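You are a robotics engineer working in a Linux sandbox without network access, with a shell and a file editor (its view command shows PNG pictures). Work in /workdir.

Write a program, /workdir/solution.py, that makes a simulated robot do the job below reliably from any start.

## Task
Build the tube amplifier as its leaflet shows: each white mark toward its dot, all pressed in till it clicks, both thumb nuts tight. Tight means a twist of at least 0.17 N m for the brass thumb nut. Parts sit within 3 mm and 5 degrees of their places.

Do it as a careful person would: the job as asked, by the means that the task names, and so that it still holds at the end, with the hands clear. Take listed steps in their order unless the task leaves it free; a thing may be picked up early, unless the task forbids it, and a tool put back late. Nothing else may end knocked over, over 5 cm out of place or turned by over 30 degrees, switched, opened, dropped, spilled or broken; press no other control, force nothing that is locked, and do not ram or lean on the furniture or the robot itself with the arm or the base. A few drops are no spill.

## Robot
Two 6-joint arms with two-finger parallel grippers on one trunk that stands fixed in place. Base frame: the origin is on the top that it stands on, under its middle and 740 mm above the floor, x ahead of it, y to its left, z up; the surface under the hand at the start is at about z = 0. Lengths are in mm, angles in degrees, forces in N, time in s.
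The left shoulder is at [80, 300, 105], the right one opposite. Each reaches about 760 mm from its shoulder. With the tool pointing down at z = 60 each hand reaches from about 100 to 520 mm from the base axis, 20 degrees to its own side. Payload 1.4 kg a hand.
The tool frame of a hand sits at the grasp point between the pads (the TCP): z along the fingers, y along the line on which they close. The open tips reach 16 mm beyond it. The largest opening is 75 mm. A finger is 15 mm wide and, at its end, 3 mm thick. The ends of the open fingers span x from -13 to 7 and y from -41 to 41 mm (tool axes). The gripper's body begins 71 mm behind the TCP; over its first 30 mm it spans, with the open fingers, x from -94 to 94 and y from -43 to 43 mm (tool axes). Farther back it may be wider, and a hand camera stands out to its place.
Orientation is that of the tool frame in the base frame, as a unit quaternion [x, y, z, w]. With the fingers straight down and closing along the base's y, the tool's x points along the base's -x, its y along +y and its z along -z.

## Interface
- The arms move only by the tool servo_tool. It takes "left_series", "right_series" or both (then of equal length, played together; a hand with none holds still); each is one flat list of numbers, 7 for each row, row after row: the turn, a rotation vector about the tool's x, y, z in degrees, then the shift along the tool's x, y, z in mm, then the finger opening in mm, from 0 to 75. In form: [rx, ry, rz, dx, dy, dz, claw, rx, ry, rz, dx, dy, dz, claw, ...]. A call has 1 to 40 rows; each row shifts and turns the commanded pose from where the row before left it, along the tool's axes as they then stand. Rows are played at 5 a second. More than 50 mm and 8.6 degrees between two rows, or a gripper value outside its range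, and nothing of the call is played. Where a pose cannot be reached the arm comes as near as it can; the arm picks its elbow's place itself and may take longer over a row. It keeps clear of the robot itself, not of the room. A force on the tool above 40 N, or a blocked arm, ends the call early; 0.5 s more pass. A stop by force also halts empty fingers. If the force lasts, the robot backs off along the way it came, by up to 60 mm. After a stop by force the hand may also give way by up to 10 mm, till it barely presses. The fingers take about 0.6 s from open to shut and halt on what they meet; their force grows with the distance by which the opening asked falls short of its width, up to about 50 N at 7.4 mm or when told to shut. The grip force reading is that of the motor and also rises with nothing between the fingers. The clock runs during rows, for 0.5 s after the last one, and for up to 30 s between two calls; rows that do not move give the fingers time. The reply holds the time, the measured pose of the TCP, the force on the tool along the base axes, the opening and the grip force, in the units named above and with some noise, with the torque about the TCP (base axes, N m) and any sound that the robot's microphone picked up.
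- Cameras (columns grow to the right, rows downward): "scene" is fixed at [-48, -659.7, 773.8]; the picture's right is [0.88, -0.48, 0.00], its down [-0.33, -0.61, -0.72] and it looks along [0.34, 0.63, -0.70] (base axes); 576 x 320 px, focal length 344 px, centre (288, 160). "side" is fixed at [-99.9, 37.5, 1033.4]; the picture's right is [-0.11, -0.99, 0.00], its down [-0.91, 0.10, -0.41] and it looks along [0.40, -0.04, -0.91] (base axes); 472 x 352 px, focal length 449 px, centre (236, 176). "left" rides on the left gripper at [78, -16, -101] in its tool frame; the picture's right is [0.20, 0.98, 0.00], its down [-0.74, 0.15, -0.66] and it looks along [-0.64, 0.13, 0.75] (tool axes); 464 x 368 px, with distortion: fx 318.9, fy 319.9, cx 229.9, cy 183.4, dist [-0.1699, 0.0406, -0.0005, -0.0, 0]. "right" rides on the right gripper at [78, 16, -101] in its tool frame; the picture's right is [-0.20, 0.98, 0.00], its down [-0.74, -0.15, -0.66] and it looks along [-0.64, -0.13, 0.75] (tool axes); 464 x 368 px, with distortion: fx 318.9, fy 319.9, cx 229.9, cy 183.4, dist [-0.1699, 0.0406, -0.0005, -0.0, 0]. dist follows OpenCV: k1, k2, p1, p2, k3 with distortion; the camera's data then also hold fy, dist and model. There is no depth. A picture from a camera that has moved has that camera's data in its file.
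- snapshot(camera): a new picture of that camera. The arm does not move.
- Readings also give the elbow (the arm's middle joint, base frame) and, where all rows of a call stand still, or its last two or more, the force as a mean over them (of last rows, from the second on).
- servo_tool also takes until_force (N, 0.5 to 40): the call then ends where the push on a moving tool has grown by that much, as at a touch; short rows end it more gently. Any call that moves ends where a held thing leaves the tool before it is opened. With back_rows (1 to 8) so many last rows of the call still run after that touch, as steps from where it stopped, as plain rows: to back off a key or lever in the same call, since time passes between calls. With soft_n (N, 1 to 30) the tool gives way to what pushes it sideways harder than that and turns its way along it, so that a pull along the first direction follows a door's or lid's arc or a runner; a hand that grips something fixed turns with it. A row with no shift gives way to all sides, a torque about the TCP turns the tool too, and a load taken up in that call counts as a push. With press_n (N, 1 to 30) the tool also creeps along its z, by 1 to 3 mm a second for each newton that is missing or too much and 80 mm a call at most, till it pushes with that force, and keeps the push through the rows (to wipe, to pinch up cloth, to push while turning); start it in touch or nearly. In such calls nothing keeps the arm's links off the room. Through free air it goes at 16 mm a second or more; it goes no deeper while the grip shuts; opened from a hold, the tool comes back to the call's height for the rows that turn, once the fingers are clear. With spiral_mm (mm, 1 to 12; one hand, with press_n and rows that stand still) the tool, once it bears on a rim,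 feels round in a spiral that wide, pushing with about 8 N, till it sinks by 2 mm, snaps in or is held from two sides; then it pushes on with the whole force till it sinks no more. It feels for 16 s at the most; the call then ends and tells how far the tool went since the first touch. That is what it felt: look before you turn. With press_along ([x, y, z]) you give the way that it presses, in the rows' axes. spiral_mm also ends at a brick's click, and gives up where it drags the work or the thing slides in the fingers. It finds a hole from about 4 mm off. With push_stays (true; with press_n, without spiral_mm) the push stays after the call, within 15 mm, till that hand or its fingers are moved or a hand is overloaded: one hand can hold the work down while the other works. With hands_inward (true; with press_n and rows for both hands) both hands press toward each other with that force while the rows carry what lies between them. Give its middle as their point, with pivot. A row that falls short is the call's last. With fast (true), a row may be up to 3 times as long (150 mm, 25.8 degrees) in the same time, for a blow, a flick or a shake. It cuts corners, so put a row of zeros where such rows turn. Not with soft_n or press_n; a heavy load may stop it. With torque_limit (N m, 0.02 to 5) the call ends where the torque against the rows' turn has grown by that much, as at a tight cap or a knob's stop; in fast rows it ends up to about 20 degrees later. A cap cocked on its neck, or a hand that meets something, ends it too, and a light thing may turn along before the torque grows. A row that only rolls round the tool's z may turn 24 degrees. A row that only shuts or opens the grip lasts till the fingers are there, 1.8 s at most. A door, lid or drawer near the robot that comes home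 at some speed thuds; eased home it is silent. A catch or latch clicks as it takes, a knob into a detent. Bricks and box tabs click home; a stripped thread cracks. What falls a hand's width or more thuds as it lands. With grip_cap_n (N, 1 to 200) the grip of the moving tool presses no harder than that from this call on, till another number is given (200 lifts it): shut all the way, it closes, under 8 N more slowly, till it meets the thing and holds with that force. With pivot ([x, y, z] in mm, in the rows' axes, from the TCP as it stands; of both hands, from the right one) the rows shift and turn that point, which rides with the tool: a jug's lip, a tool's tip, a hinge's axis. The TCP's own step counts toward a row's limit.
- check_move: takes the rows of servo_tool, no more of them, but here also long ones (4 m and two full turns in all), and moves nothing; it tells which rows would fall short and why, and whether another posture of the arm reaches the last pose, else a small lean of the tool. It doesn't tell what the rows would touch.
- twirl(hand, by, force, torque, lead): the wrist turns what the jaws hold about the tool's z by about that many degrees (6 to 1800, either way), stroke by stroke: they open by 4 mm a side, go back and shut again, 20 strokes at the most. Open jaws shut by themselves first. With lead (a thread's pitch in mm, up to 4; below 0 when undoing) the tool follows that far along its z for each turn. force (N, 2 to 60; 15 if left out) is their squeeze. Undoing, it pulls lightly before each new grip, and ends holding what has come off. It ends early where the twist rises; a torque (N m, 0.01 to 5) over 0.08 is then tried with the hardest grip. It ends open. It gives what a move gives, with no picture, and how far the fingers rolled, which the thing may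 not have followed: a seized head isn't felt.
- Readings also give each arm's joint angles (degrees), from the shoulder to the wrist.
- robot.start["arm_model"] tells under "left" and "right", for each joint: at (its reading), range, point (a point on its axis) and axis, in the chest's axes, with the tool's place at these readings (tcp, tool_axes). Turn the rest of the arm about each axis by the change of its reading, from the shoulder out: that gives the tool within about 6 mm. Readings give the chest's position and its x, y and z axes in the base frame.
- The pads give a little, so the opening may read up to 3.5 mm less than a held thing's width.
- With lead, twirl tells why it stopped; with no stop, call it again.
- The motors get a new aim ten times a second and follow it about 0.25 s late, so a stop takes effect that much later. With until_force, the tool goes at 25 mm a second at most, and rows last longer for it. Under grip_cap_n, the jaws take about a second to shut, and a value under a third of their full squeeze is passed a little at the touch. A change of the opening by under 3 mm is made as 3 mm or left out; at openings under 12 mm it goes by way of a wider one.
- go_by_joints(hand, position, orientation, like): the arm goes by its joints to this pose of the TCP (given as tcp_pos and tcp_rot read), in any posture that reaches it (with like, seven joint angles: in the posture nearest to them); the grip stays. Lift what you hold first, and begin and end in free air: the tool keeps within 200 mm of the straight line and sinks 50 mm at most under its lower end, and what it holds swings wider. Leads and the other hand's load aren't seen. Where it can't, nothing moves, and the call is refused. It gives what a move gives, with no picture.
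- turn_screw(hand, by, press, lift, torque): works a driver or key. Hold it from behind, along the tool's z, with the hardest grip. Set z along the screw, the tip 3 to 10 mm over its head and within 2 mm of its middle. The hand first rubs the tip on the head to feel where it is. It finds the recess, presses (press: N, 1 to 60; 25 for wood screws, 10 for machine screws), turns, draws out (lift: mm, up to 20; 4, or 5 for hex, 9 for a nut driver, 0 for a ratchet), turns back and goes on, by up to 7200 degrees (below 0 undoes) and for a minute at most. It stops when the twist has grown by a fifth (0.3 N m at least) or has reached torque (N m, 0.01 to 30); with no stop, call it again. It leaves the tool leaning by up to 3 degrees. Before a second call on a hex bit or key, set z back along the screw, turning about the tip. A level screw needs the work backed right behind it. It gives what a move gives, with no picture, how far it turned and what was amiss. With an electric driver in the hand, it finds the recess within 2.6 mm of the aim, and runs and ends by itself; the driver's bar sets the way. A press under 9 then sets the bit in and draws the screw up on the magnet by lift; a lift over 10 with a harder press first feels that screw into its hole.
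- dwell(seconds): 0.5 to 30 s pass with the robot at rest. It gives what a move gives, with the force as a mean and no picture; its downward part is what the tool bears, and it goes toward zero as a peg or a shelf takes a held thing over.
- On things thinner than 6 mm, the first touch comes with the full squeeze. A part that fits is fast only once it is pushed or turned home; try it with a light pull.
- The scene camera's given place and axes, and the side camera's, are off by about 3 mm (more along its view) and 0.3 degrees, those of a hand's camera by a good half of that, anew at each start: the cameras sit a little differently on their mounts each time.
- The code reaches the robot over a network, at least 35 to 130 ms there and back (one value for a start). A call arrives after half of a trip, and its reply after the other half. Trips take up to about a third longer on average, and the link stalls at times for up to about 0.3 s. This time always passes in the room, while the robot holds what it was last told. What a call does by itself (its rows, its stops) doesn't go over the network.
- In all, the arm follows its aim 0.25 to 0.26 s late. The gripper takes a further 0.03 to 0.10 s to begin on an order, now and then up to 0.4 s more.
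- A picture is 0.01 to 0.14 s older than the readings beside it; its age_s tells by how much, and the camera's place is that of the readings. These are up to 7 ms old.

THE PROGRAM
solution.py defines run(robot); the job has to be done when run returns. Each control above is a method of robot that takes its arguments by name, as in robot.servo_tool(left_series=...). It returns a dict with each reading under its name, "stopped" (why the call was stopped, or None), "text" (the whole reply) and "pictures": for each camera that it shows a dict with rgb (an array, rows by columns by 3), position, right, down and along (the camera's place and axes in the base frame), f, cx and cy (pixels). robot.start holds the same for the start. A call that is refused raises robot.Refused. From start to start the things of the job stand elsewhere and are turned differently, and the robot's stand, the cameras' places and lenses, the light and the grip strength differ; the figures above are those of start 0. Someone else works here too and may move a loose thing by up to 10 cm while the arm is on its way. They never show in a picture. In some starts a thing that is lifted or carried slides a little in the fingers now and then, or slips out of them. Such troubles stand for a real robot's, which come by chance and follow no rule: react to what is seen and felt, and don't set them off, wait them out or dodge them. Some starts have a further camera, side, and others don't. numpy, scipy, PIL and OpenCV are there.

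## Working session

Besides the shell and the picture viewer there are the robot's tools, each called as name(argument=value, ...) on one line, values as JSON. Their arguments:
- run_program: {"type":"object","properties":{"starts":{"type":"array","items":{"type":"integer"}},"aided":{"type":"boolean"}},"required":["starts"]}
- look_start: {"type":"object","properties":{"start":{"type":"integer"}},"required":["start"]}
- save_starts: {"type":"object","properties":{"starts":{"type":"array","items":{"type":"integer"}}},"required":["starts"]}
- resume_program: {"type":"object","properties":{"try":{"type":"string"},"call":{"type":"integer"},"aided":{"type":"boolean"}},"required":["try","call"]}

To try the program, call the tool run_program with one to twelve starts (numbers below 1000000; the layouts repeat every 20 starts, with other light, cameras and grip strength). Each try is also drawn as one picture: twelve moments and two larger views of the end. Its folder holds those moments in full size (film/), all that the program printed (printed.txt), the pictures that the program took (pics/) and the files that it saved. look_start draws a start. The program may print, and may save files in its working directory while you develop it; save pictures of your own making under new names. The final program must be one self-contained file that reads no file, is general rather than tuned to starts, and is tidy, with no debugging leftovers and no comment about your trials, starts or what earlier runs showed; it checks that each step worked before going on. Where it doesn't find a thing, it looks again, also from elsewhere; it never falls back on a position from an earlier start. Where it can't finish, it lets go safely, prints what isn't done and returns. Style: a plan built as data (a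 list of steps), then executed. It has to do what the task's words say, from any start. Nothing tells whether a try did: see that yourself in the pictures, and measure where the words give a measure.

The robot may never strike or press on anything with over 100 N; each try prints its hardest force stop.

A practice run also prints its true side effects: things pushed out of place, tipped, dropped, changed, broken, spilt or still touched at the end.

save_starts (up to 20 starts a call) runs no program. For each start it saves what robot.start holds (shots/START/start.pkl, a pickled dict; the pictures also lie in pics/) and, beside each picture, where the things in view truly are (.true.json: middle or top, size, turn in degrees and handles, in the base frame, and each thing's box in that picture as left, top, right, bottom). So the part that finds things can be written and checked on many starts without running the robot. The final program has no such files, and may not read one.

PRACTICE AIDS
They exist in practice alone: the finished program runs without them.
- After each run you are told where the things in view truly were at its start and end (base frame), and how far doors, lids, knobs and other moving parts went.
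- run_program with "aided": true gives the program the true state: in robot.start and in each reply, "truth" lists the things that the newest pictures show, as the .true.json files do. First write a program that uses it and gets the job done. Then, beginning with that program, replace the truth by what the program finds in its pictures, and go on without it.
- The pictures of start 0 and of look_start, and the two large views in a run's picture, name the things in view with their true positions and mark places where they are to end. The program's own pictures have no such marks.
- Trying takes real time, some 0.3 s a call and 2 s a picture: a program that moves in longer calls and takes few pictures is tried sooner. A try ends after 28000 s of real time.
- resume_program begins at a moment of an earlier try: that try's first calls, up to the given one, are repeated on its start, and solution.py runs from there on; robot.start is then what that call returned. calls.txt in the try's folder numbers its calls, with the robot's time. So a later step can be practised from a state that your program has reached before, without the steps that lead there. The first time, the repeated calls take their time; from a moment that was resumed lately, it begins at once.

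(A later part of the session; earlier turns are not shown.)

```bash
cd /workdir; cat src/e_parts.py src/e_search.py src/f_space.py
```

```text
# ---------------------------------------------------------------- the parts

@dataclass(frozen=True, eq=False)
class Kind:
    """A part's shape, from the middle of its body's bottom, turned as it sits on the chassis."""
    name: str
    radius: float
    height: float
    width: float                    # the grip's opening when it is held
    grip: float                     # the height at which it is held
    stands: float = MAT_Z           # the height at which it is laid out
    spigot: float = 0.0             # how far it goes on below its body
    sunk: float = 0.0               # up to what height it is hidden unless it is held
    square: bool = False
    length: float = 0.0             # of a flat bar, how far it runs along y to either side
    holes: tuple = ()               # y, radius
    walls: tuple = ()               # radius, low, high
    rims: tuple = ()                # radius, height: edges that show on the near side
    rings: tuple = ()               # radius, height: edges that show all round
    stripe: tuple = ()              # the white mark on its wall: x, low, high
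    pointer: tuple = ()             # the white mark on its top: from x, to x, half width
    paints: tuple = ()              # colour, radius, height

    @property
    def marked(self):
        return bool(self.stripe or self.pointer)

    def lifted(self):
        """The same kind with nothing of it hidden."""
        return replace(self, sunk=0.0)

    def body(self, eye, spacing=3.0):
        axis = np.zeros(2)
        shapes = [flanks(eye, axis, *wall, 1.3 * spacing) for wall in self.walls]
        shapes += [near_rim(eye, UP * z, radius, 75, spacing) for radius, z in self.rims]
        shapes += [arc(UP * z, radius, spacing=spacing) for radius, z in self.rings]
        if self.square:
            shapes.append(box_edges(eye, self.width / 2 + 0.2, self.height, 1.3 * spacing))
        if self.length:
            corners = [(x * self.radius, y * self.length, self.height)
                       for x, y in ((1, 1), (-1, 1), (-1, -1), (1, -1), (1, 1))]
            shapes += [stroke(start, end, spacing * (2.5 if start[0] == end[0] else 1))
                       for start, end in zip(corners, corners[1:])]
            shapes += [arc((0, y, self.height), radius, spacing=spacing * radius / 6)
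                       for y, radius in self.holes]
        shape = np.vstack(shapes)
        return shape[shape[:, 2] >= self.sunk]

    def outline(self, eye):
        shapes = [self.body(eye)]
        if self.stripe and eye[0] < 2 * self.stripe[0] - 0.4 * abs(eye[1]):
            x, low, high = self.stripe
            shapes += [stroke((x, y, low + 1.5), (x, y, high - 1.5)) for y in (-2.2, 2.2)]
            shapes += [stroke((x, -1, z), (x, 1, z), 1.0) for z in (low, high)]
        if self.pointer:
            (start, end, half), z = self.pointer, self.height + 0.3
            shapes += [stroke((start + 1, y, z), (end - 1, y, z), 2.0) for y in (-half, half)]
            shapes += [stroke((x, -0.5, z), (x, 0.5, z)) for x in (start, end)]
        return np.vstack(shapes)

    def hull(self):
        """Points on its surface."""
        rings = [arc(UP * z, self.radius, spacing=8)[:, :3]
                 for z in np.linspace(0, self.height, int(self.height / 12) + 2)]
        return np.vstack(rings + [-UP * self.spigot])


def box_edges(eye, half, height, spacing, rounding=5.0):
    """The silhouette of a square box with rounded edges."""
    core = np.array([half, half, height / 2]) - rounding
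    shapes = []
    for first, second, along in (np.roll(np.eye(3), shift, 0) for shift in range(3)):
        for one, other in itertools.product((first, -first), (second, -second)):
            middle = UP * height / 2 + (one + other) * core
            facing = (eye - middle) @ one - rounding, (eye - middle) @ other - rounding
            if facing[0] * facing[1] < 0:
                middle += rounding * (abs(facing[1]) * one + abs(facing[0]) * other) / np.hypot(*facing)
                shapes.append(stroke(middle - along * core, middle + along * core, spacing))
    return np.vstack(shapes)


IN_RACK = dict(stands=RACK_Z, spigot=13.5)
TRANSFORMER = Kind("transformer", 29.0, 58.7, 45.8, 37.0, **IN_RACK, square=True,
                   stripe=(-23.3, 5.4, 54.8), pointer=(-19.5, -4.0, 2.1),
                   paints=(("green", 21, 35), ("green", 12, 57)))
CAPACITOR = Kind("capacitor", 17.5, 62.6, 33.8, 39.0, **IN_RACK, walls=((17.35, 5, 56),),
                 rims=((16.4, 0.95),), rings=((13.2, 62.1),), stripe=(-18.25, 1.8, 60.7),
                 pointer=(-17.9, -4.2, 2.1),
                 paints=(("blue", 17, 20), ("blue", 17, 45), ("grey", 8, 62)))
POWER_TUBE = Kind("power tube", 16.3, 80.0, 28.8, 52.0, **IN_RACK,
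                  walls=((15.9, 3, 17), (14.9, 30, 62)),
                  rims=((15.9, 0.5), (12.25, 29.3), (12.25, 64.3), (11.1, 76.9)),
                  stripe=(-16.4, 1.1, 22.4), paints=(("red", 16, 8), ("red", 16, 17)))
RECTIFIER = Kind("rectifier tube", 16.3, 92.0, 28.8, 54.0, **IN_RACK,
                 walls=((15.9, 3, 17), (14.9, 30, 73)),
                 rims=((15.9, 0.5), (12.25, 29.3), (12.25, 76.3), (11.1, 88.9)),
                 stripe=(-16.4, 1.1, 22.4), paints=(("dark", 16, 8), ("dark", 16, 17)))
SMALL_TUBE = Kind("small tube", 10.5, 56.0, 19.3, 36.0, sunk=19.0, walls=((10.55, 9, 45),),
                  rims=((9.55, 6.8), (8.7, 11.5), (8.75, 45.6), (7.35, 53.8)), rings=((7.35, 53.8),),
                  paints=(("slate", 3, 34),))
SHIELD = Kind("shield", 13.9, 53.2, 26.9, 33.0, walls=((13.75, 4, 48),), rims=((14.05, 0.3),),
              rings=((12.07, 53.2), (6.73, 53.2)), paints=(("grey", 9.5, 53), ("dark", 2, 53)))
KNOB = Kind("knob", 15.0, 22.1, 25.1, 16.0, walls=((13.0, 8, 18),), rims=((15.0, 0),),
            rings=((11.9, 22.1),), pointer=(0.0, 13.6, 1.35), paints=(("black", 13, 10),))
NUT = Kind("thumb nut", 12.7, 15.4, 24.0, 13.5, rims=((12.35, 5.5),),
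           rings=((12.35, 15.2), (3.0, 15.4)), paints=(("brass", 8, 15.4),))
BAR = Kind("guard bar", 20.0, 5.0, 39.8, 2.5, stands=21.0, length=142.25,
           holes=((0, 8.8), (32.5, 8.8), (-32.5, 8.8), (65, 8.8), (-65, 8.8), (125, 3.8), (-125, 3.8)))
# How many the kit has of each, the most distinct first.
KIT = {BAR: 1, TRANSFORMER: 2, CAPACITOR: 2, POWER_TUBE: 2, RECTIFIER: 1, NUT: 2, KNOB: 2, SHIELD: 3,
       SMALL_TUBE: 3}
KINDS = tuple(KIT)


@dataclass(eq=False)
class Part:
    kind: Kind
    pose: np.ndarray
    merit: float = 0.0
    turned: bool = False            # whether its mark has been seen
    fitted: bool = False

    @property
    def place(self):
        return self.pose[:3, 3]

    @property
    def pillar(self):
        return (*self.place[:2], self.kind.radius, self.place[2], self.place[2] + self.kind.height)


# ---------------------------------------------------------------- finding parts in a picture

# Colours as ranges of hue, saturation and value.
PAINTS = {"green": ((70, 175), (0.17, 1), (0, 1)), "blue": ((200, 255), (0.33, 1), (0, 1)),
          "red": ((-18, 18), (0.6, 1), (0, 1)), "brass": ((28, 60), (0.55, 1), (0, 1)),
          "black": ((-60, 300), (0, 1), (0, 0.18)), "dark": ((-60, 300), (0, 1), (0, 0.28)),
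          "grey": ((-60, 300), (0, 0.36), (0, 1)), "slate": ((-60, 300), (0, 0.4), (0, 0.4))}


def paint_map(view, paint):
    hsv = cv2.cvtColor(view.image / 255, cv2.COLOR_RGB2HSV)
    hsv[..., 0] = (hsv[..., 0] + 60) % 360 - 60
    low, high = np.array(PAINTS[paint]).T
    return ((hsv >= low) & (hsv <= high)).all(2)


def edge_maps(view):
    """For eight directions, how clearly an edge runs that way near each pixel."""
    dx, dy = (cv2.Sobel(view.image, -1, *order) / 8 for order in ((1, 0), (0, 1)))
    level, maps = 1.5 + 0.03 * view.image.mean(2), []
    for angle in np.radians(np.arange(8) * 22.5):
        across = np.linalg.norm(dy * np.cos(angle) - dx * np.sin(angle), axis=2)
        along = np.linalg.norm(dx * np.cos(angle) + dy * np.sin(angle), axis=2)
        clear = np.clip((across - 1.2 * along) / level - 0.3, 0, 1)
        maps.append(cv2.dilate(clear.astype(np.float32), np.ones((3, 3), np.uint8)))
    return np.stack(maps, -1)


def facing(view, places, points):
    """Points, given for an eye toward -x, turned toward the camera at each of the places."""
    away = (places - view.eye)[:, :2] @ [1, 1j]
    flat = (away / np.abs(away))[:, None] * (points[:, :2] @ [1, 1j])
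    return places[:, None] + np.stack([flat.real, flat.imag, 0 * flat.real + points[:, 2]], -1)


def painted(view, kind, places):
    """At which of the places the kind's colours show."""
    fits = np.ones(len(places), bool)
    for paint, radius, height in kind.paints if len(places) else ():
        pixels = view.pixels(facing(view, places, arc(UP * height, radius, 180, 60, radius / 3)[:, :3]))
        seen = view.shows(pixels)
        fits &= (lookup(view.kept(paint_map, paint), pixels) & seen).sum(1) > 0.45 * seen.sum(1)
    return fits


def matches(view, points, onward, pillars=()):
    """How well each row of outline points, which runs toward onward, lies on edges."""
    pixels = view.pixels(points)
    ways = np.rint(np.angle((view.pixels(onward) - pixels) @ [1, 1j]) * 8 / np.pi).astype(int) % 8
    seen = view.shows(pixels) & ~hidden(view.eye, points, pillars)
    match = np.take_along_axis(lookup(view.kept(edge_maps), pixels), ways[..., None], -1)[..., 0]
    return (match * seen).sum(1) / (seen.sum(1) + 0.3 * (~seen).sum(1))


def likely_poses(view, kind, centre, reach, pillars, count):
    """The upright poses on a centre's level at which the kind's body best matches the picture."""
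    places = centre + grid((-reach, reach), (-reach, reach), (0, 0), spacing=2.5)
    places = places[view.shows(view.pixels(places + UP * kind.height / 2))]
    places = places[~hidden(view.eye, places + UP * 0.7 * kind.height, pillars)]
    places = places[painted(view, kind, places)]
    if not len(places):
        return []

    def rate(shape, spin=np.eye(3)):
        points, onward = (facing(view, places, (shape[:, :3] + step * shape[:, 3:]) @ spin.T)
                          for step in (0, 0.5))
        return matches(view, points, onward, pillars)

    if kind.holes:
        places = places[np.argsort(-rate(arc(UP * kind.height, kind.holes[0][1])))[:40]]
    found = []
    for yaw in range(180) if kind.length else range(0, 90, 9) if kind.square else [0]:
        spin = turn(UP * yaw)
        scores = rate(kind.body(spin.T @ [-180, 0, 200], 5.0), spin)
        found += [(scores[i], places[i], bearing(places[i] - view.eye) + yaw)
                  for i in np.argsort(-scores)[:300] if scores[i] > 0.4]
    poses = []
    for _, place, yaw in sorted(found, key=lambda entry: -entry[0]):
        if len(poses) < count and all(np.linalg.norm(place - pose[:3, 3]) > 7 for pose in poses):
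            poses.append(upright(place, yaw))
    return poses


def turn_to_mark(view, kind, pose, pillars=()):
    """The pose turned so that the white mark lies where the picture shows one; or None."""
    lines = []
    if kind.stripe:
        x, low, high = kind.stripe
        lines.append(np.linspace((x, 0, low + 3), (x, 0, high - 3), 8))
    if kind.pointer:
        start, end, _ = kind.pointer
        lines.append(np.linspace((start + 3, 0, kind.height), (end - 2, 0, kind.height), 5))
    best, found = 0.25, None
    for yaw in range(0, 360, 90 if kind.square else 3):
        turned = pose @ upright((0, 0, 0), yaw)
        front = carry(inverse(turned), view.eye)
        contrasts = []
        for line in lines:
            if line[0, 2] < kind.height and front[0] > 2 * line[0, 0] - 0.3 * abs(front[1]):
                continue
            points = carry(turned, [line + (0, aside, 0) for aside in (0, -4.5, 4.5)])
            pixels = view.pixels(points)
            white = view.colours(pixels).min(2) + 12
            seen = (view.shows(pixels) & ~hidden(view.eye, points, pillars)).all(0)
            if seen.sum() >= 3:
                contrasts.append(np.percentile((1 - white[1:].max(0) / white[0])[seen], 30))
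        if contrasts and max(contrasts) > best:
            best, found = max(contrasts), turned
    return found


def fit_part(view, kind, pose, spread, pillars=(), start=None):
    """The part near this pose, as the picture has it: first its body, then its mark."""
    fit = fit_outline(view, pose if start is None else start, kind.body, spread, (5, 4, 3, 2), pillars,
                      prior=pose)
    turned = turn_to_mark(view, kind, fit.pose, pillars) if kind.marked else None
    if turned is not None:
        prior = pose @ upright((0, 0, 0), yaw_of(inverse(pose) @ turned))
        fit = fit_outline(view, turned, kind.outline, spread, (3, 2), pillars, prior=prior)
    whole = len(kind.body(carry(inverse(fit.pose), view.eye)))
    merit = fit.support * min(1.0, fit.count / (0.6 * whole)) - 0.1 * (kind.marked and turned is None)
    return Part(kind, fit.pose, merit, turned is not None)


def search(view, kind, centre, reach, pillars=(), count=6):
    """The parts of a kind that show near a centre, the surest first."""
    parts = [fit_part(view, kind, pose, [4, 4, 1.5, 0.3, 0.3, 6], pillars)
             for pose in likely_poses(view, kind, centre, reach, pillars, count)]
    return apart(part for part in parts if part.merit > 0.55 and painted(view, kind, part.place[None])[0])


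def apart(parts):
    """The surest of the parts, so that no two stand in one place."""
    kept = []
    for part in sorted(parts, key=lambda part: -part.merit):
        if all(np.linalg.norm((part.place - other.place)[:2]) > 0.7 * (part.kind.radius + other.kind.radius)
               for other in kept):
            kept.append(part)
    return kept


# ---------------------------------------------------------------- room to move

def grid(*spans, spacing=10.0):
    """The points of a box that is given by its spans."""
    ticks = [np.linspace(low, high, int(np.ceil((high - low) / spacing)) + 1) for low, high in spans]
    return np.stack(np.meshgrid(*ticks), -1).reshape(-1, len(spans))


@functools.lru_cache(maxsize=64)
def hand_points(arm, opening):
    """Points on the outside of a hand, in its tool frame."""
    points = [grid((-94, 7), (-50, 50), (-63, -63)), grid((-94, 7), (-43, 43), (-100, -100), spacing=20),
              grid((7, 64), (-25, 25), (-85, -85)), arm.lens[:3, 3] + grid(*[(-16, 16)] * 3)]
    for z in np.linspace(16, -62, 12):
        back = np.interp(z, [-62, 16], [-90, -3])
        thickness = np.interp(z, [-62, -40, -20, 0, 16], [35, 20, 12, 6, 3])
        points += [grid((back, 7), (y, y), (z, z), spacing=8)
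                   for side in (-1, 1) for y in side * (opening / 2 + np.array([0, thickness]))]
    return np.vstack(points)


def block(pose, top, radius=0.0, half=(0.0, 0.0)):
    """An upright obstacle: a rectangle, grown by a radius, from the floor to its top."""
    return (*pose[:2, 3], *pose[:2, 0], *half, radius, top)


def clearance(points, blocks):
    """How near the points come to the blocks; below zero within one."""
    x, y, cosine, sine, half_x, half_y, radius, top = np.array(blocks).T[:, :, None]
    x, y = points[:, 0] - x, points[:, 1] - y
    aside = np.hypot(np.maximum(np.abs(x * cosine + y * sine) - half_x, 0),
                     np.maximum(np.abs(y * cosine - x * sine) - half_y, 0)) - radius
    above = points[:, 2] - top
    outside = np.hypot(np.maximum(aside, 0), np.maximum(above, 0))
    return float(np.where(outside > 0, outside, np.minimum(np.maximum(aside, above), above / 4)).min())


def within_reach(arm, place, yaw, lean):
    """The pose with the least lean, from this one on, that the arm reaches well."""
    poses = (tool_pose(place, yaw, more) for more in np.arange(lean, 60, 3))
    return next((pose for pose in poses if arm.chain.reaches(pose, 5.0)), None)


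def stations(arm, start, goal):
    """Poses by way of which a hand may get from start to goal."""
    found = []
    for pose, back, rise in itertools.product((start, goal), (0, 50, 110), (0, 35, 70, 110, 150)):
        place = pose[:3, 3] + UP * rise - turn(UP * yaw_of(pose))[:, 0] * back
        if (back or rise) and place[2] < 275:
            found.append(within_reach(arm, place, yaw_of(pose), lean_of(pose)))
    for y, z in itertools.product(np.arange(-100, 301, 100) * arm.side, (170, 240)):
        place = np.array([250.0, y, z])
        found.append(within_reach(arm, place, bearing(place - arm.base) / 2, 12))
    return [pose for pose in found if pose is not None]


def route(arm, goal, points, blocks):
    """The poses of a short way to the goal on which the points keep clear of the blocks."""
    start = arm.pose
    least = min(4.0, *(clearance(carry(pose, points), blocks) - 1.5 for pose in (start, goal)))
    nodes = [start, goal] + stations(arm, start, goal)
    places = np.array([carry(node, [(0, 0, 0), (80, 0, -100)]).ravel() for node in nodes])
    costs = np.linalg.norm(places[:, None] - places, axis=2) + 15.0

    def hazard(first, second):
        total = 0.0
        for pose in between(first, second, 12.0, 5.0)[::-1]:
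            carried = carry(pose, points)
            room = clearance(carried, blocks)
            far = np.linalg.norm(gap(start, pose)) > 25
            if room < least or far and not arm.chain.reaches(pose, 1.5):
                return np.inf
            total += 0.5 * max(0.0, 25.0 - room) ** 2 + 0.5 * max(0.0, 75.0 - carried[:, 2].min())
        return total

    checked = set()
    while True:
        lengths, previous = dijkstra(costs, indices=0, return_predecessors=True)
        if not np.isfinite(lengths[1]):
            raise Trouble("the %s hand finds no free way" % arm.name)
        way = [1]
        while way[0]:
            way.insert(0, previous[way[0]])
        legs = [leg for leg in zip(way, way[1:]) if leg not in checked]
        if not legs:
            return [nodes[index] for index in way[1:]]
        for first, second in legs:
            costs[first, second] += hazard(nodes[first], nodes[second])
        checked.update(legs)
```

```bash
cd /workdir; cat src/g_bench.py src/h_hands.py
```

```text
# ---------------------------------------------------------------- what is on the bench

# Places in the chassis' frame (y to the arm's own side), yaws and leans of calibrating looks.
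CALIBRATING_LOOKS = [((-95, 20, 110), 0, 10), ((-55, 10, 105), -50, 14), ((-30, 20, 110), 20, 20),
                     ((-115, 100, 90), -30, 4), ((-125, 200, 130), -45, 10),
                     ((-60, 245, 110), -65, 18)]
# Places in the chassis' frame at which the arms look for parts.
SURVEY_SPOTS = [(-30, 340), (-50, 260), (-140, 220), (-150, 40)]
# The heights on which a part that has been moved may stand.
LEVELS = (0.0, MAT_Z, RACK_Z)


class Bench:
    """The arms, and what is known of the chassis and the parts."""

    def __init__(self, robot):
        self.link = Link(robot)
        self.arms = {hand: Arm(self.link, hand) for hand in HANDS}
        self.chassis, self.parts = None, []
        self.missed = []

    def on_chassis(self, x, y, z=0.0):
        return self.chassis @ upright((x, y, z))

    def blocks(self, *ignored):
        """All that the hands have to keep clear of."""
        spot = self.on_chassis
        floor = max([MAT_Z] + [kind.stands + kind.height + 5 for kind in KINDS if self.lacking(kind)])
        blocks = [block(np.eye(4), floor, half=(2000, 2000)),
                  block(spot(-2, 0), DECK_Z + 4, half=(97, 173)),
                  block(spot(400, 0), 500, half=(210, 2000))]
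        for places, radius, top in ((SOCKETS, SOCKET_R, SOCKET_Z), (COLLARS, COLLAR_R, COLLAR_Z),
                                    (SHAFTS, SHAFT_R, SHAFT_Z), (POSTS, POST_R, POST_Z),
                                    (POSTS, STUD_R, STUD_Z)):
            blocks += [block(spot(*place), DECK_Z + top, radius) for place in places]
        held = [arm.part for arm in self.arms.values()]
        for part in self.parts:
            if part not in ignored and part not in held:
                blocks.append(block(part.pose, part.pillar[4], part.kind.radius, (0, part.kind.length)))
        return blocks

    def pillars(self, *ignored):
        """All that may hide something."""
        held = [arm.part for arm in self.arms.values()]
        posts = [(*self.on_chassis(*post)[:2, 3], POST_R - 1, DECK_Z, DECK_Z + POST_Z) for post in POSTS]
        box = [(*self.on_chassis(x, y)[:2, 3], radius, 0, DECK_Z - 2) for x, y, radius in
               [(0, y, 92) for y in (-78, -26, 26, 78)] + [(x, y, 30) for x in (-64, 60) for y in (-140, 140)]]
        return posts + box + [part.pillar for part in self.parts if part not in ignored and part not in held]

    def travel(self, arm, goal, *ignored):
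        """Takes a hand, with what it holds, to a pose by a free way."""
        points = hand_points(arm, max(arm.opening, arm.claw))
        if arm.part:
            points = np.vstack([points, carry(arm.hold, arm.part.kind.hull())])
        arm.move(*route(arm, goal, points, self.blocks(*ignored)), rest=1)

    def park(self, arm):
        self.travel(arm, within_reach(arm, arm.rest, 0, 12))

    def outlook(self, arm, point, heading, distance):
        """A free pose from which the camera sees a point, from about this heading and distance."""
        blocks, points, choices = self.blocks(), hand_points(arm, arm.OPEN), []
        for aside, lean, further, lower in itertools.product(
                range(-90, 91, 15), range(0, 33, 8), (-30, 0, 30, 60, 100), (-8, 0, 7)):
            sight = turn([0, lower - 25, 0]) @ [0, 0.08 * arm.side, 1] * (distance + further)
            pose = tool_pose((0, 0, 0), heading + aside, lean)
            pose = shifted(pose, point - carry(pose, arm.lens[:3, 3] + sight))
            cost = abs(aside) + abs(further) / 2 + lean / 2 + 3 * abs(lower)
            choices.append((cost, len(choices), pose))
        for _, _, pose in sorted(choices):
            if arm.chain.reaches(pose, 4.0) and clearance(carry(pose, points), blocks) > 18:
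                return pose
        raise Trouble("the %s hand finds no place to look from" % arm.name)

    def first_sight(self, arm):
        """Looks round from high up till the chassis shows."""
        for y, yaw in ((50, -10), (150, -25), (-40, 0), (220, 0), (100, 15)):
            arm.move(within_reach(arm, (245, arm.side * y, 220), arm.side * yaw, 12), rest=1)
            view = arm.look()
            fit = find_chassis(view)
            if fit:
                return view, inverse(view.pose) @ fit.pose
        raise Trouble("the chassis is not to be seen")

    def calibrate(self):
        """Finds the chassis, and learns from it how each arm's readings err."""
        for arm in self.arms.values():
            risen = within_reach(arm, arm.pose[:3, 3] + (-25, 0, 50), 0, 8)
            arm.move(risen, within_reach(arm, arm.rest, 0, 12))
        sightings = []
        for arm in self.arms.values():
            sightings.append(self.first_sight(arm))
            for (x, y, z), yaw, lean in CALIBRATING_LOOKS:
                self.chassis = calibrate(self.arms, sightings)
                pose = within_reach(arm, self.on_chassis(x, arm.side * y, z)[:3, 3],
                                    yaw_of(self.chassis) + arm.side * yaw, lean)
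                if pose is None:
                    continue
                self.travel(arm, pose)
                view = arm.look()
                fit = find_chassis(view) or track_chassis(view, self.chassis, 3.0)
                if fit:
                    sightings.append((view, inverse(view.pose) @ fit.pose))
            self.park(arm)
        self.chassis = calibrate(self.arms, sightings)

    def loose(self, kind):
        return [part for part in self.parts if part.kind is kind and not part.fitted]

    def lacking(self, kind):
        return KIT[kind] - sum(part.kind is kind for part in self.parts)

    def is_free(self, part):
        """Whether a part could stand here, given all else that is known."""
        probe = part.place[None] + UP * 12
        return clearance(probe, self.blocks(part)[1:]) > 0.6 * part.kind.radius

    def take_stock(self, views, kind, levels, near=None):
        """Adds the parts of a kind that are lacking, as far as these views show them."""
        found = []
        for level in levels:
            seen = []
            for view in views:
                centre = view.at_height(view.centre * [1, 0.65], level) if near is None else near
                seen += filter(self.is_free, search(view, kind, np.r_[centre[:2], level],
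                                                    240 if near is None else 130, self.pillars()))
            for part in apart(seen):
                merit = sum(other.merit - 0.45 for other in seen
                            if np.linalg.norm(other.place - part.place) < (7 if len(levels) == 1 else 4))
                found.append(replace(part, merit=merit + 0.1 * (level == kind.stands) - 0.1))
        self.parts += [part for part in apart(found) if part.merit > 0.2][:self.lacking(kind)]

    def look_at(self, arm, point, aside=0.0):
        self.travel(arm, self.outlook(arm, point, yaw_of(self.chassis) + aside, 250))
        return arm.look()

    def arm_for(self, place):
        """The arm on a place's side, with the other one out of its way."""
        arm = self.arms["left" if carry(inverse(self.chassis), place)[1] > 0 else "right"]
        self.give_room(arm)
        return arm

    def give_room(self, arm):
        for other in self.arms.values():
            if other is not arm and np.linalg.norm(other.pose[:3, 3] - other.rest) > 30:
                self.park(other)

    def survey(self, aside=0.0):
        """Looks over the mat for all parts that are lacking."""
        views = []
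        for arm in self.arms.values():
            self.give_room(arm)
            views += [self.look_at(arm, self.on_chassis(x, arm.side * y, -30)[:3, 3], arm.side * aside)
                      for x, y in SURVEY_SPOTS]
        for kind in filter(self.lacking, KINDS):
            self.take_stock(views, kind, {kind.stands, *LEVELS} if aside else [kind.stands])

    def miss(self, part):
        """Notes that a part is not where it was."""
        self.parts.remove(part)
        self.missed.append(part)

    def gather(self):
        """Looks for what is lacking: round where it was last, then everywhere, from several sides."""
        while self.missed:
            part = self.missed.pop()
            arm, views = self.arm_for(part.place), []
            for shift, aside in (((0, 0), 25), ((-50, 0), -25), ((30, 60), 0), ((30, -60), 0)):
                views.append(self.look_at(arm, np.r_[part.place[:2] + shift, RACK_Z], aside))
                if len(views) > 1:
                    self.take_stock(views, part.kind, {part.kind.stands, *LEVELS}, part.place)
                if not self.lacking(part.kind):
                    break
        for aside in (0, -35, 30):
            if any(map(self.lacking, KINDS)):
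                self.survey(aside)
# ---------------------------------------------------------------- taking and fitting parts

# The point between the pads through which a held part's axis runs.
PAD = np.array([1.0, 0.0, 8.0])


# Shifts (toward the rear, to the left) and turns with which a part that does not go in is tried.
TRIES = [(0, 0, 0), (0, 0, 0), (1.5, 0, 0), (-1.5, 0, 0), (0, 1.3, 2), (0, -1.3, -2), (3, 0, 2),
         (-3, 0, -2), (1.8, 1.5, -3), (-1.8, -1.5, 3), (1.8, -1.5, 0), (-1.8, 1.5, 0)]


@dataclass(frozen=True)
class Slot:
    """Where a part belongs, in the chassis' frame."""
    kind: Kind
    place: tuple
    seat: float                     # the height of the part when it is home
    rim: float                      # how much higher it stands when it is caught on the rim
    over: float = 0.0               # how much higher still it has to come in
    clicks: bool = True

    def __str__(self):
        side = "left" if self.place[1] > 0 else "right" if self.place[1] < 0 else "middle"
        return "%s %s" % (side, self.kind.name)


def grasp_of(kind, yaw, lean):
    """A hand's pose in the frame of the part that it holds."""
    return tool_pose(UP * kind.grip, yaw, lean) @ frame(-PAD)


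def squared_up(kind, hold):
    """A part's pose in the hand once the pads have centred it."""
    axis = hold[:3, 2] * [1, 0, 1]
    rotation = turn(np.degrees(np.cross(hold[:3, 2], axis / np.linalg.norm(axis)))) @ hold[:3, :3]
    if kind.square:
        rotation = rotation @ turn(UP * ((bearing(rotation[1]) + 45) % 90 - 45))
    middle = carry(hold, UP * kind.grip) * [1, 0, 1]
    return frame(middle - rotation[:, 2] * kind.grip, rotation)


def fit_held(view, kind, hold, pillars=()):
    """A held part as the picture has it, near the pose that it had in the hand."""
    pose, across = view.tool @ hold, view.tool[:3, 1]
    axes = np.array([np.cross(across, pose[:3, 2]), across, pose[:3, 2]])
    swing = np.radians(np.cross(np.eye(3), pose[:3, 2] * kind.grip)).T
    spread = np.array([1.2, 2.0, 1.2, 0.5, 1.2, 1.0 if kind.square else 3.0])
    whiten = np.block([[axes, axes @ swing], [np.zeros((3, 3)), axes]]) / spread[:, None]
    depth = np.r_[unit(pose[:3, 3] - view.eye), 0, 0, 0] / (0.025 * kind.height)
    return fit_part(view, kind.lifted, pose, np.vstack([whiten, depth]), pillars)


def slid_holds(view, kind, hold, count=5):
    """The likeliest poses in the hand of a part that has slid and swung between the pads."""
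    shape = kind.lifted.body(carry(inverse(view.tool @ hold), view.eye), 4.0)
    slides = grid((-15, 15), (0, 0), (-15, 24), spacing=1.0)
    middle, found = frame(carry(hold, UP * kind.grip)), []
    unlikely = 0.02 * np.abs(slides @ hold[:3, :2]).sum(1) + 0.002 * np.abs(slides @ hold[:3, 2])
    for swing in range(-30, 31, 3):
        swung = nudged(middle, np.array([0, 0, 0, 0, swing, 0])) @ inverse(middle) @ hold
        points, onward = (carry(view.tool, carry(swung, shape[:, :3] + step * shape[:, 3:]) + slides[:, None])
                          for step in (0, 0.5))
        doubts = unlikely + 0.003 * abs(swing)
        scores = matches(view, points, onward) - doubts
        best = scores.argmax()
        found.append((scores[best], shifted(swung, slides[best]), doubts[best]))
    return [entry[1:] for entry in sorted(found, key=lambda entry: -entry[0])[:count]]


class Hands(Bench):
    """Takes parts and fits them."""

    def __init__(self, robot, slots):
        super().__init__(robot)
        self.empty = list(slots)

    def part_for(self, slot):
        """The loose part that is as far to the left among its like as the slot is among the empty ones."""
        rank = sum(other.kind is slot.kind and other.place[1] < slot.place[1] for other in self.empty)
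        parts = sorted(self.loose(slot.kind), key=lambda part: carry(inverse(self.chassis), part.place)[1])
        if not parts:
            raise Trouble("no %s is to be found" % slot.kind.name)
        return parts[min(rank, len(parts) - 1)]

    def ease(self, arm, kind, pose, rise, blocks):
        """How awkward it is to hold a part from this pose, and to come and go from above."""
        if not (arm.chain.reaches(shifted(pose, UP * rise), 2.5) and arm.chain.reaches(pose, 4.0)):
            return np.inf
        points = carry(pose, hand_points(arm, kind.width + 16))
        room = clearance(points, blocks[1:])
        return np.inf if room < 3 else 0.25 * max(0.0, 12.0 - room) ** 2

    def strain(self, arm, pose, point):
        """How far the wrist is wound by pressing down at a point."""
        joints = arm.chain.joints_for(pose)
        wound = arm.chain.wound(joints, point - pose[:3, 3], -35.0 * UP)
        return np.linalg.norm(wound[3:]) if arm.chain.margin(joints + wound) > 1 else np.inf

    def choose_grasp(self, arm, part, home, rise, least_lean=6):
        """The cost, the grasp and the part's pose at home for the easiest way to bring it there."""
        kind, blocks = part.kind, self.blocks(part, *self.beneath(home))
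        start = upright(part.place, yaw_of(part.pose if kind.marked else self.chassis))
        yaws = (-90, 0, 90) if kind.square else range(-90, 91, 10)
        best = (np.inf, None, None)
        for lean in range(least_lean, 43, 4):
            takes, gives = [], []
            for yaw in yaws:
                grasp, aside = grasp_of(kind, yaw, lean), (yaw / 40) ** 2 + bool(kind.stripe) * (yaw / 30) ** 4
                takes.append(self.ease(arm, kind, start @ grasp, 35, blocks) + aside / 2)
                gives.append(self.ease(arm, kind, home @ grasp, rise, blocks) + aside / 2)
                if np.isfinite(gives[-1]):
                    gives[-1] += self.strain(arm, home @ grasp, home[:3, 3])
            for (i, take), (j, give) in itertools.product(enumerate(takes), enumerate(gives)):
                if (i == j or not kind.marked) and take + give < best[0]:
                    best = (take + give, inverse(part.pose) @ start @ grasp_of(kind, yaws[i], lean),
                            home @ upright((0, 0, 0), yaws[j] - yaws[i]) @ inverse(start) @ upright(part.place, yaw_of(part.pose)))
        return best

    def beneath(self, pose):
        return [part for part in self.parts if np.linalg.norm((part.place - pose[:3, 3])[:2]) < 5]

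    def sight_part(self, arm, part, reach):
        """Brings a standing part's pose up to date, if it shows within reach of its place.

        Within a few millimetres the outline is enough: glare may hide the part's colour.
        """
        kind = part.kind if reach > 10 else replace(part.kind, paints=())
        for seen in search(arm.look(), kind, part.place, reach, self.pillars(part), 4):
            if not seen.turned:
                seen.pose = seen.pose @ upright((0, 0, 0), yaw_of(part.pose) - yaw_of(seen.pose))
            part.pose, part.turned, part.merit = seen.pose, seen.turned or part.turned, seen.merit
            return True
        return False

    def pick(self, arm, part, grasp):
        """Takes a standing part and lifts it clear."""
        kind = part.kind
        arm.claw = min(arm.OPEN, kind.width + 24)

        def over(rise, back=0.0):
            pose = upright(part.place, yaw_of(part.pose)) @ grasp @ frame((0, -arm.middle, 0))
            place = pose[:3, 3] + UP * rise - turn(UP * yaw_of(pose))[:, 0] * back
            return within_reach(arm, place, yaw_of(pose), lean_of(pose)) if back else frame(place, pose[:3, :3])

        planned = part.pose
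        self.travel(arm, next(pose for pose in (over(kind.height - kind.grip + 25, back) for back in (30, 15, 0)) if pose is not None))
        for rise, reach in ((20, 15), (0, 6)):
            if not self.sight_part(arm, part, reach):
                self.miss(part)
                raise Trouble("the %s is not where it was" % kind.name)
            say('  seen', round(part.merit, 2), gap(planned, part.pose))
            arm.move(over(rise), step=10, rest=1)
        arm.settle(over(0), 1.2, 3)
        arm.fingers(0, 4)
        if abs(arm.opening - kind.width) > 3:
            raise Trouble("the fingers missed the %s" % kind.name)
        arm.part, arm.hold = part, squared_up(kind, inverse(arm.pose) @ part.pose)
        arm.taken = shifted(arm.hold, [0, arm.middle, 0])
        arm.nudge(UP * (kind.spigot + 22), step=6)
        self.sight_held(arm, arm.look())
        arm.middle += 0.6 * (carry(arm.hold, UP * kind.grip)[1] - arm.middle)

    def sight_held(self, arm, view):
        """Brings the pose of the part in the hand up to date."""
        kind = arm.part.kind
        if abs(arm.opening - kind.width) > 3:
            raise Trouble("the %s is lost" % kind.name)
        seen = fit_held(view, kind, arm.taken)
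        if seen.merit < 0.7:
            bar = seen.merit + 0.15
            for hold, doubt in slid_holds(view, kind, arm.taken):
                other = fit_held(view, kind, hold)
                if other.merit - doubt > bar:
                    seen, bar = other, other.merit - doubt
                    say('  SLID', gap(arm.taken, inverse(view.tool) @ other.pose))
                    arm.taken = inverse(view.tool) @ other.pose
        say('  held', view.n, round(seen.merit, 2), gap(arm.taken, inverse(view.tool) @ seen.pose))
        if seen.merit > 0.5:
            arm.hold = inverse(view.tool) @ seen.pose

    def sight_chassis(self, view, otherwise=np.eye(4)):
        """How the chassis appears displaced in this view."""
        covered = [socket for socket in SOCKETS + COLLARS if self.beneath(self.on_chassis(*socket))]
        held = [Part(arm.part.kind, view.tool @ arm.hold).pillar for arm in self.arms.values() if arm.part]
        fit = track_chassis(view, self.chassis, 1.0, self.pillars() + held, covered)
        say('  chassis', view.n, fit and (fit.count, round(fit.support, 2), gap(self.chassis, fit.pose)))
        return fit.pose @ inverse(self.chassis) if fit else otherwise

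    def insert(self, arm, slot, home):
        """Steers the held part into its slot, till it rests there. Tells where its home truly is."""
        def hand_at(rise):
            return shifted(target, UP * rise) @ inverse(arm.hold)

        seen, target, start = np.eye(4), home, slot.rim + slot.over
        approach = hand_at(start + 22)
        self.travel(arm, approach if arm.chain.reaches(approach) else hand_at(start + 10))
        for x, y, yaw in TRIES:
            for rise, within in ((start + 7, 2.5), (start + 4, 1.0)):
                view = arm.look()
                self.sight_held(arm, view)
                seen = self.sight_chassis(view, seen)
                target = nudged(seen @ home, np.array([x, y, 0, 0, 0, yaw]))
                arm.settle(hand_at(rise), within)
            self.lower(arm, target)
            if self.press(arm, target, (6, 10)) < 6.5:
                return target
            arm.look()
            start = slot.rim
            arm.move(hand_at(start + 6), step=5)
        raise Trouble("the %s does not go in" % slot)

    def lower(self, arm, home, weight=1.0):
        """Lets the held part down in small steps, keeping it over its home, till it bears.

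        The hand's aim is then left by weight below where the hand is.
        """
        asked = rise = gap(home, arm.pose @ arm.hold)[2]
        while rise - asked < 4.0 and asked > -1.0:
            miss = gap(arm.pose, shifted(home, UP * rise) @ inverse(arm.hold))
            arm.nudge(0.6 * miss - [0, 0, 2.5, 0, 0, 0], step=2.0)
            asked, rise = asked - 2.5, gap(home, arm.pose @ arm.hold)[2]
            say('  down', round(asked, 1), gap(home, arm.pose @ arm.hold), arm.read('contact_force'))
        arm.nudge(UP * max(0.0, rise - asked - weight))

    def press(self, arm, home, forces):
        """Presses straight down, ever harder till a click. Tells how far above home the part is."""
        rest, lever = arm.aim, home[:3, 3] - arm.pose[:3, 3]
        last, rise = 0, gap(home, arm.pose @ arm.hold)[2]
        for force in forces:
            if self.link.heard("snap") or rise < -9:
                break
            try:
                arm.play([arm.chain.loaded(rest, lever, -UP * push) for push in np.arange(last + 2, force + 1, 2)], 1)
            except Stopped as stop:
                say('  STOP', stop)
                return gap(home, arm.pose @ arm.hold)[2]
            sunk = rise - gap(home, arm.pose @ arm.hold)[2]
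            rest, last, rise = shifted(rest, -UP * sunk), force, rise - sunk
            say('  press', force, gap(home, arm.pose @ arm.hold), arm.read('contact_force'), self.link.sounds)
        rest = shifted(rest, UP * 0.08 * last)
        arm.play([arm.chain.loaded(rest, lever, -UP * push) for push in np.linspace(last, 0, 5)[1:]])
        return rise

    def let_go(self, arm, pose):
        """Leaves the held part at a pose and draws back."""
        part = arm.part
        arm.fingers(part.kind.width + 14, 3)
        part.pose, arm.part, arm.hold = pose, None, None
        rise = part.kind.height - part.kind.grip + 20
        up = within_reach(arm, arm.pose[:3, 3] + UP * rise, yaw_of(arm.pose), lean_of(arm.pose))
        arm.move(shifted(arm.pose, UP * 10) if up is None else up, step=8, rest=1)

    def set_down(self, arm, pose):
        """Stands the held part on a free place."""
        self.travel(arm, shifted(pose, UP * 25) @ inverse(arm.hold))
        self.sight_held(arm, arm.look())
        arm.move(shifted(pose, UP * 6) @ inverse(arm.hold), step=6)
        self.lower(arm, shifted(pose, UP * -5))
        self.let_go(arm, pose)

    def is_home(self, arm, part):
        """Whether the part shows where it belongs."""
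        view = arm.look()
        home = self.sight_chassis(view) @ part.pose
        seen = fit_part(view, part.kind, home, [1, 1, 2, 1, 1, 3], self.pillars(part))
        miss = gap(home, seen.pose)
        say('  home', view.n, round(seen.merit, 2), seen.turned, miss)
        return seen.merit > 0.5 and np.linalg.norm(miss[:3]) < 3

    def fit(self, slot):
        home = self.on_chassis(*slot.place, slot.seat)
        part = self.part_for(slot)
        arm = self.arm_for(part.place)
        cost, grasp, goal = self.choose_grasp(arm, part, home, slot.rim + slot.over + 12)
        if not np.isfinite(cost):
            raise Trouble("there is no way to hold the %s" % slot)
        say(slot, arm.name, round(cost, 1), 'yaw', round(yaw_of(part.pose @ grasp)), round(yaw_of(goal @ grasp)), 'lean', round(lean_of(grasp)))
        self.pick(arm, part, grasp)
        save_state(self, 'picked')
        self.link.sounds.clear()
        seat = self.insert(arm, slot, goal)
        arm.look()
        self.press(arm, seat, (14, 18, 22, 26, 30, 34, 38) if slot.clicks else (14, 20))
        say('RESULT', slot, self.link.sounds)
        arm.look()
        self.let_go(arm, goal)
        part.fitted = True
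        self.is_home(arm, part)
```

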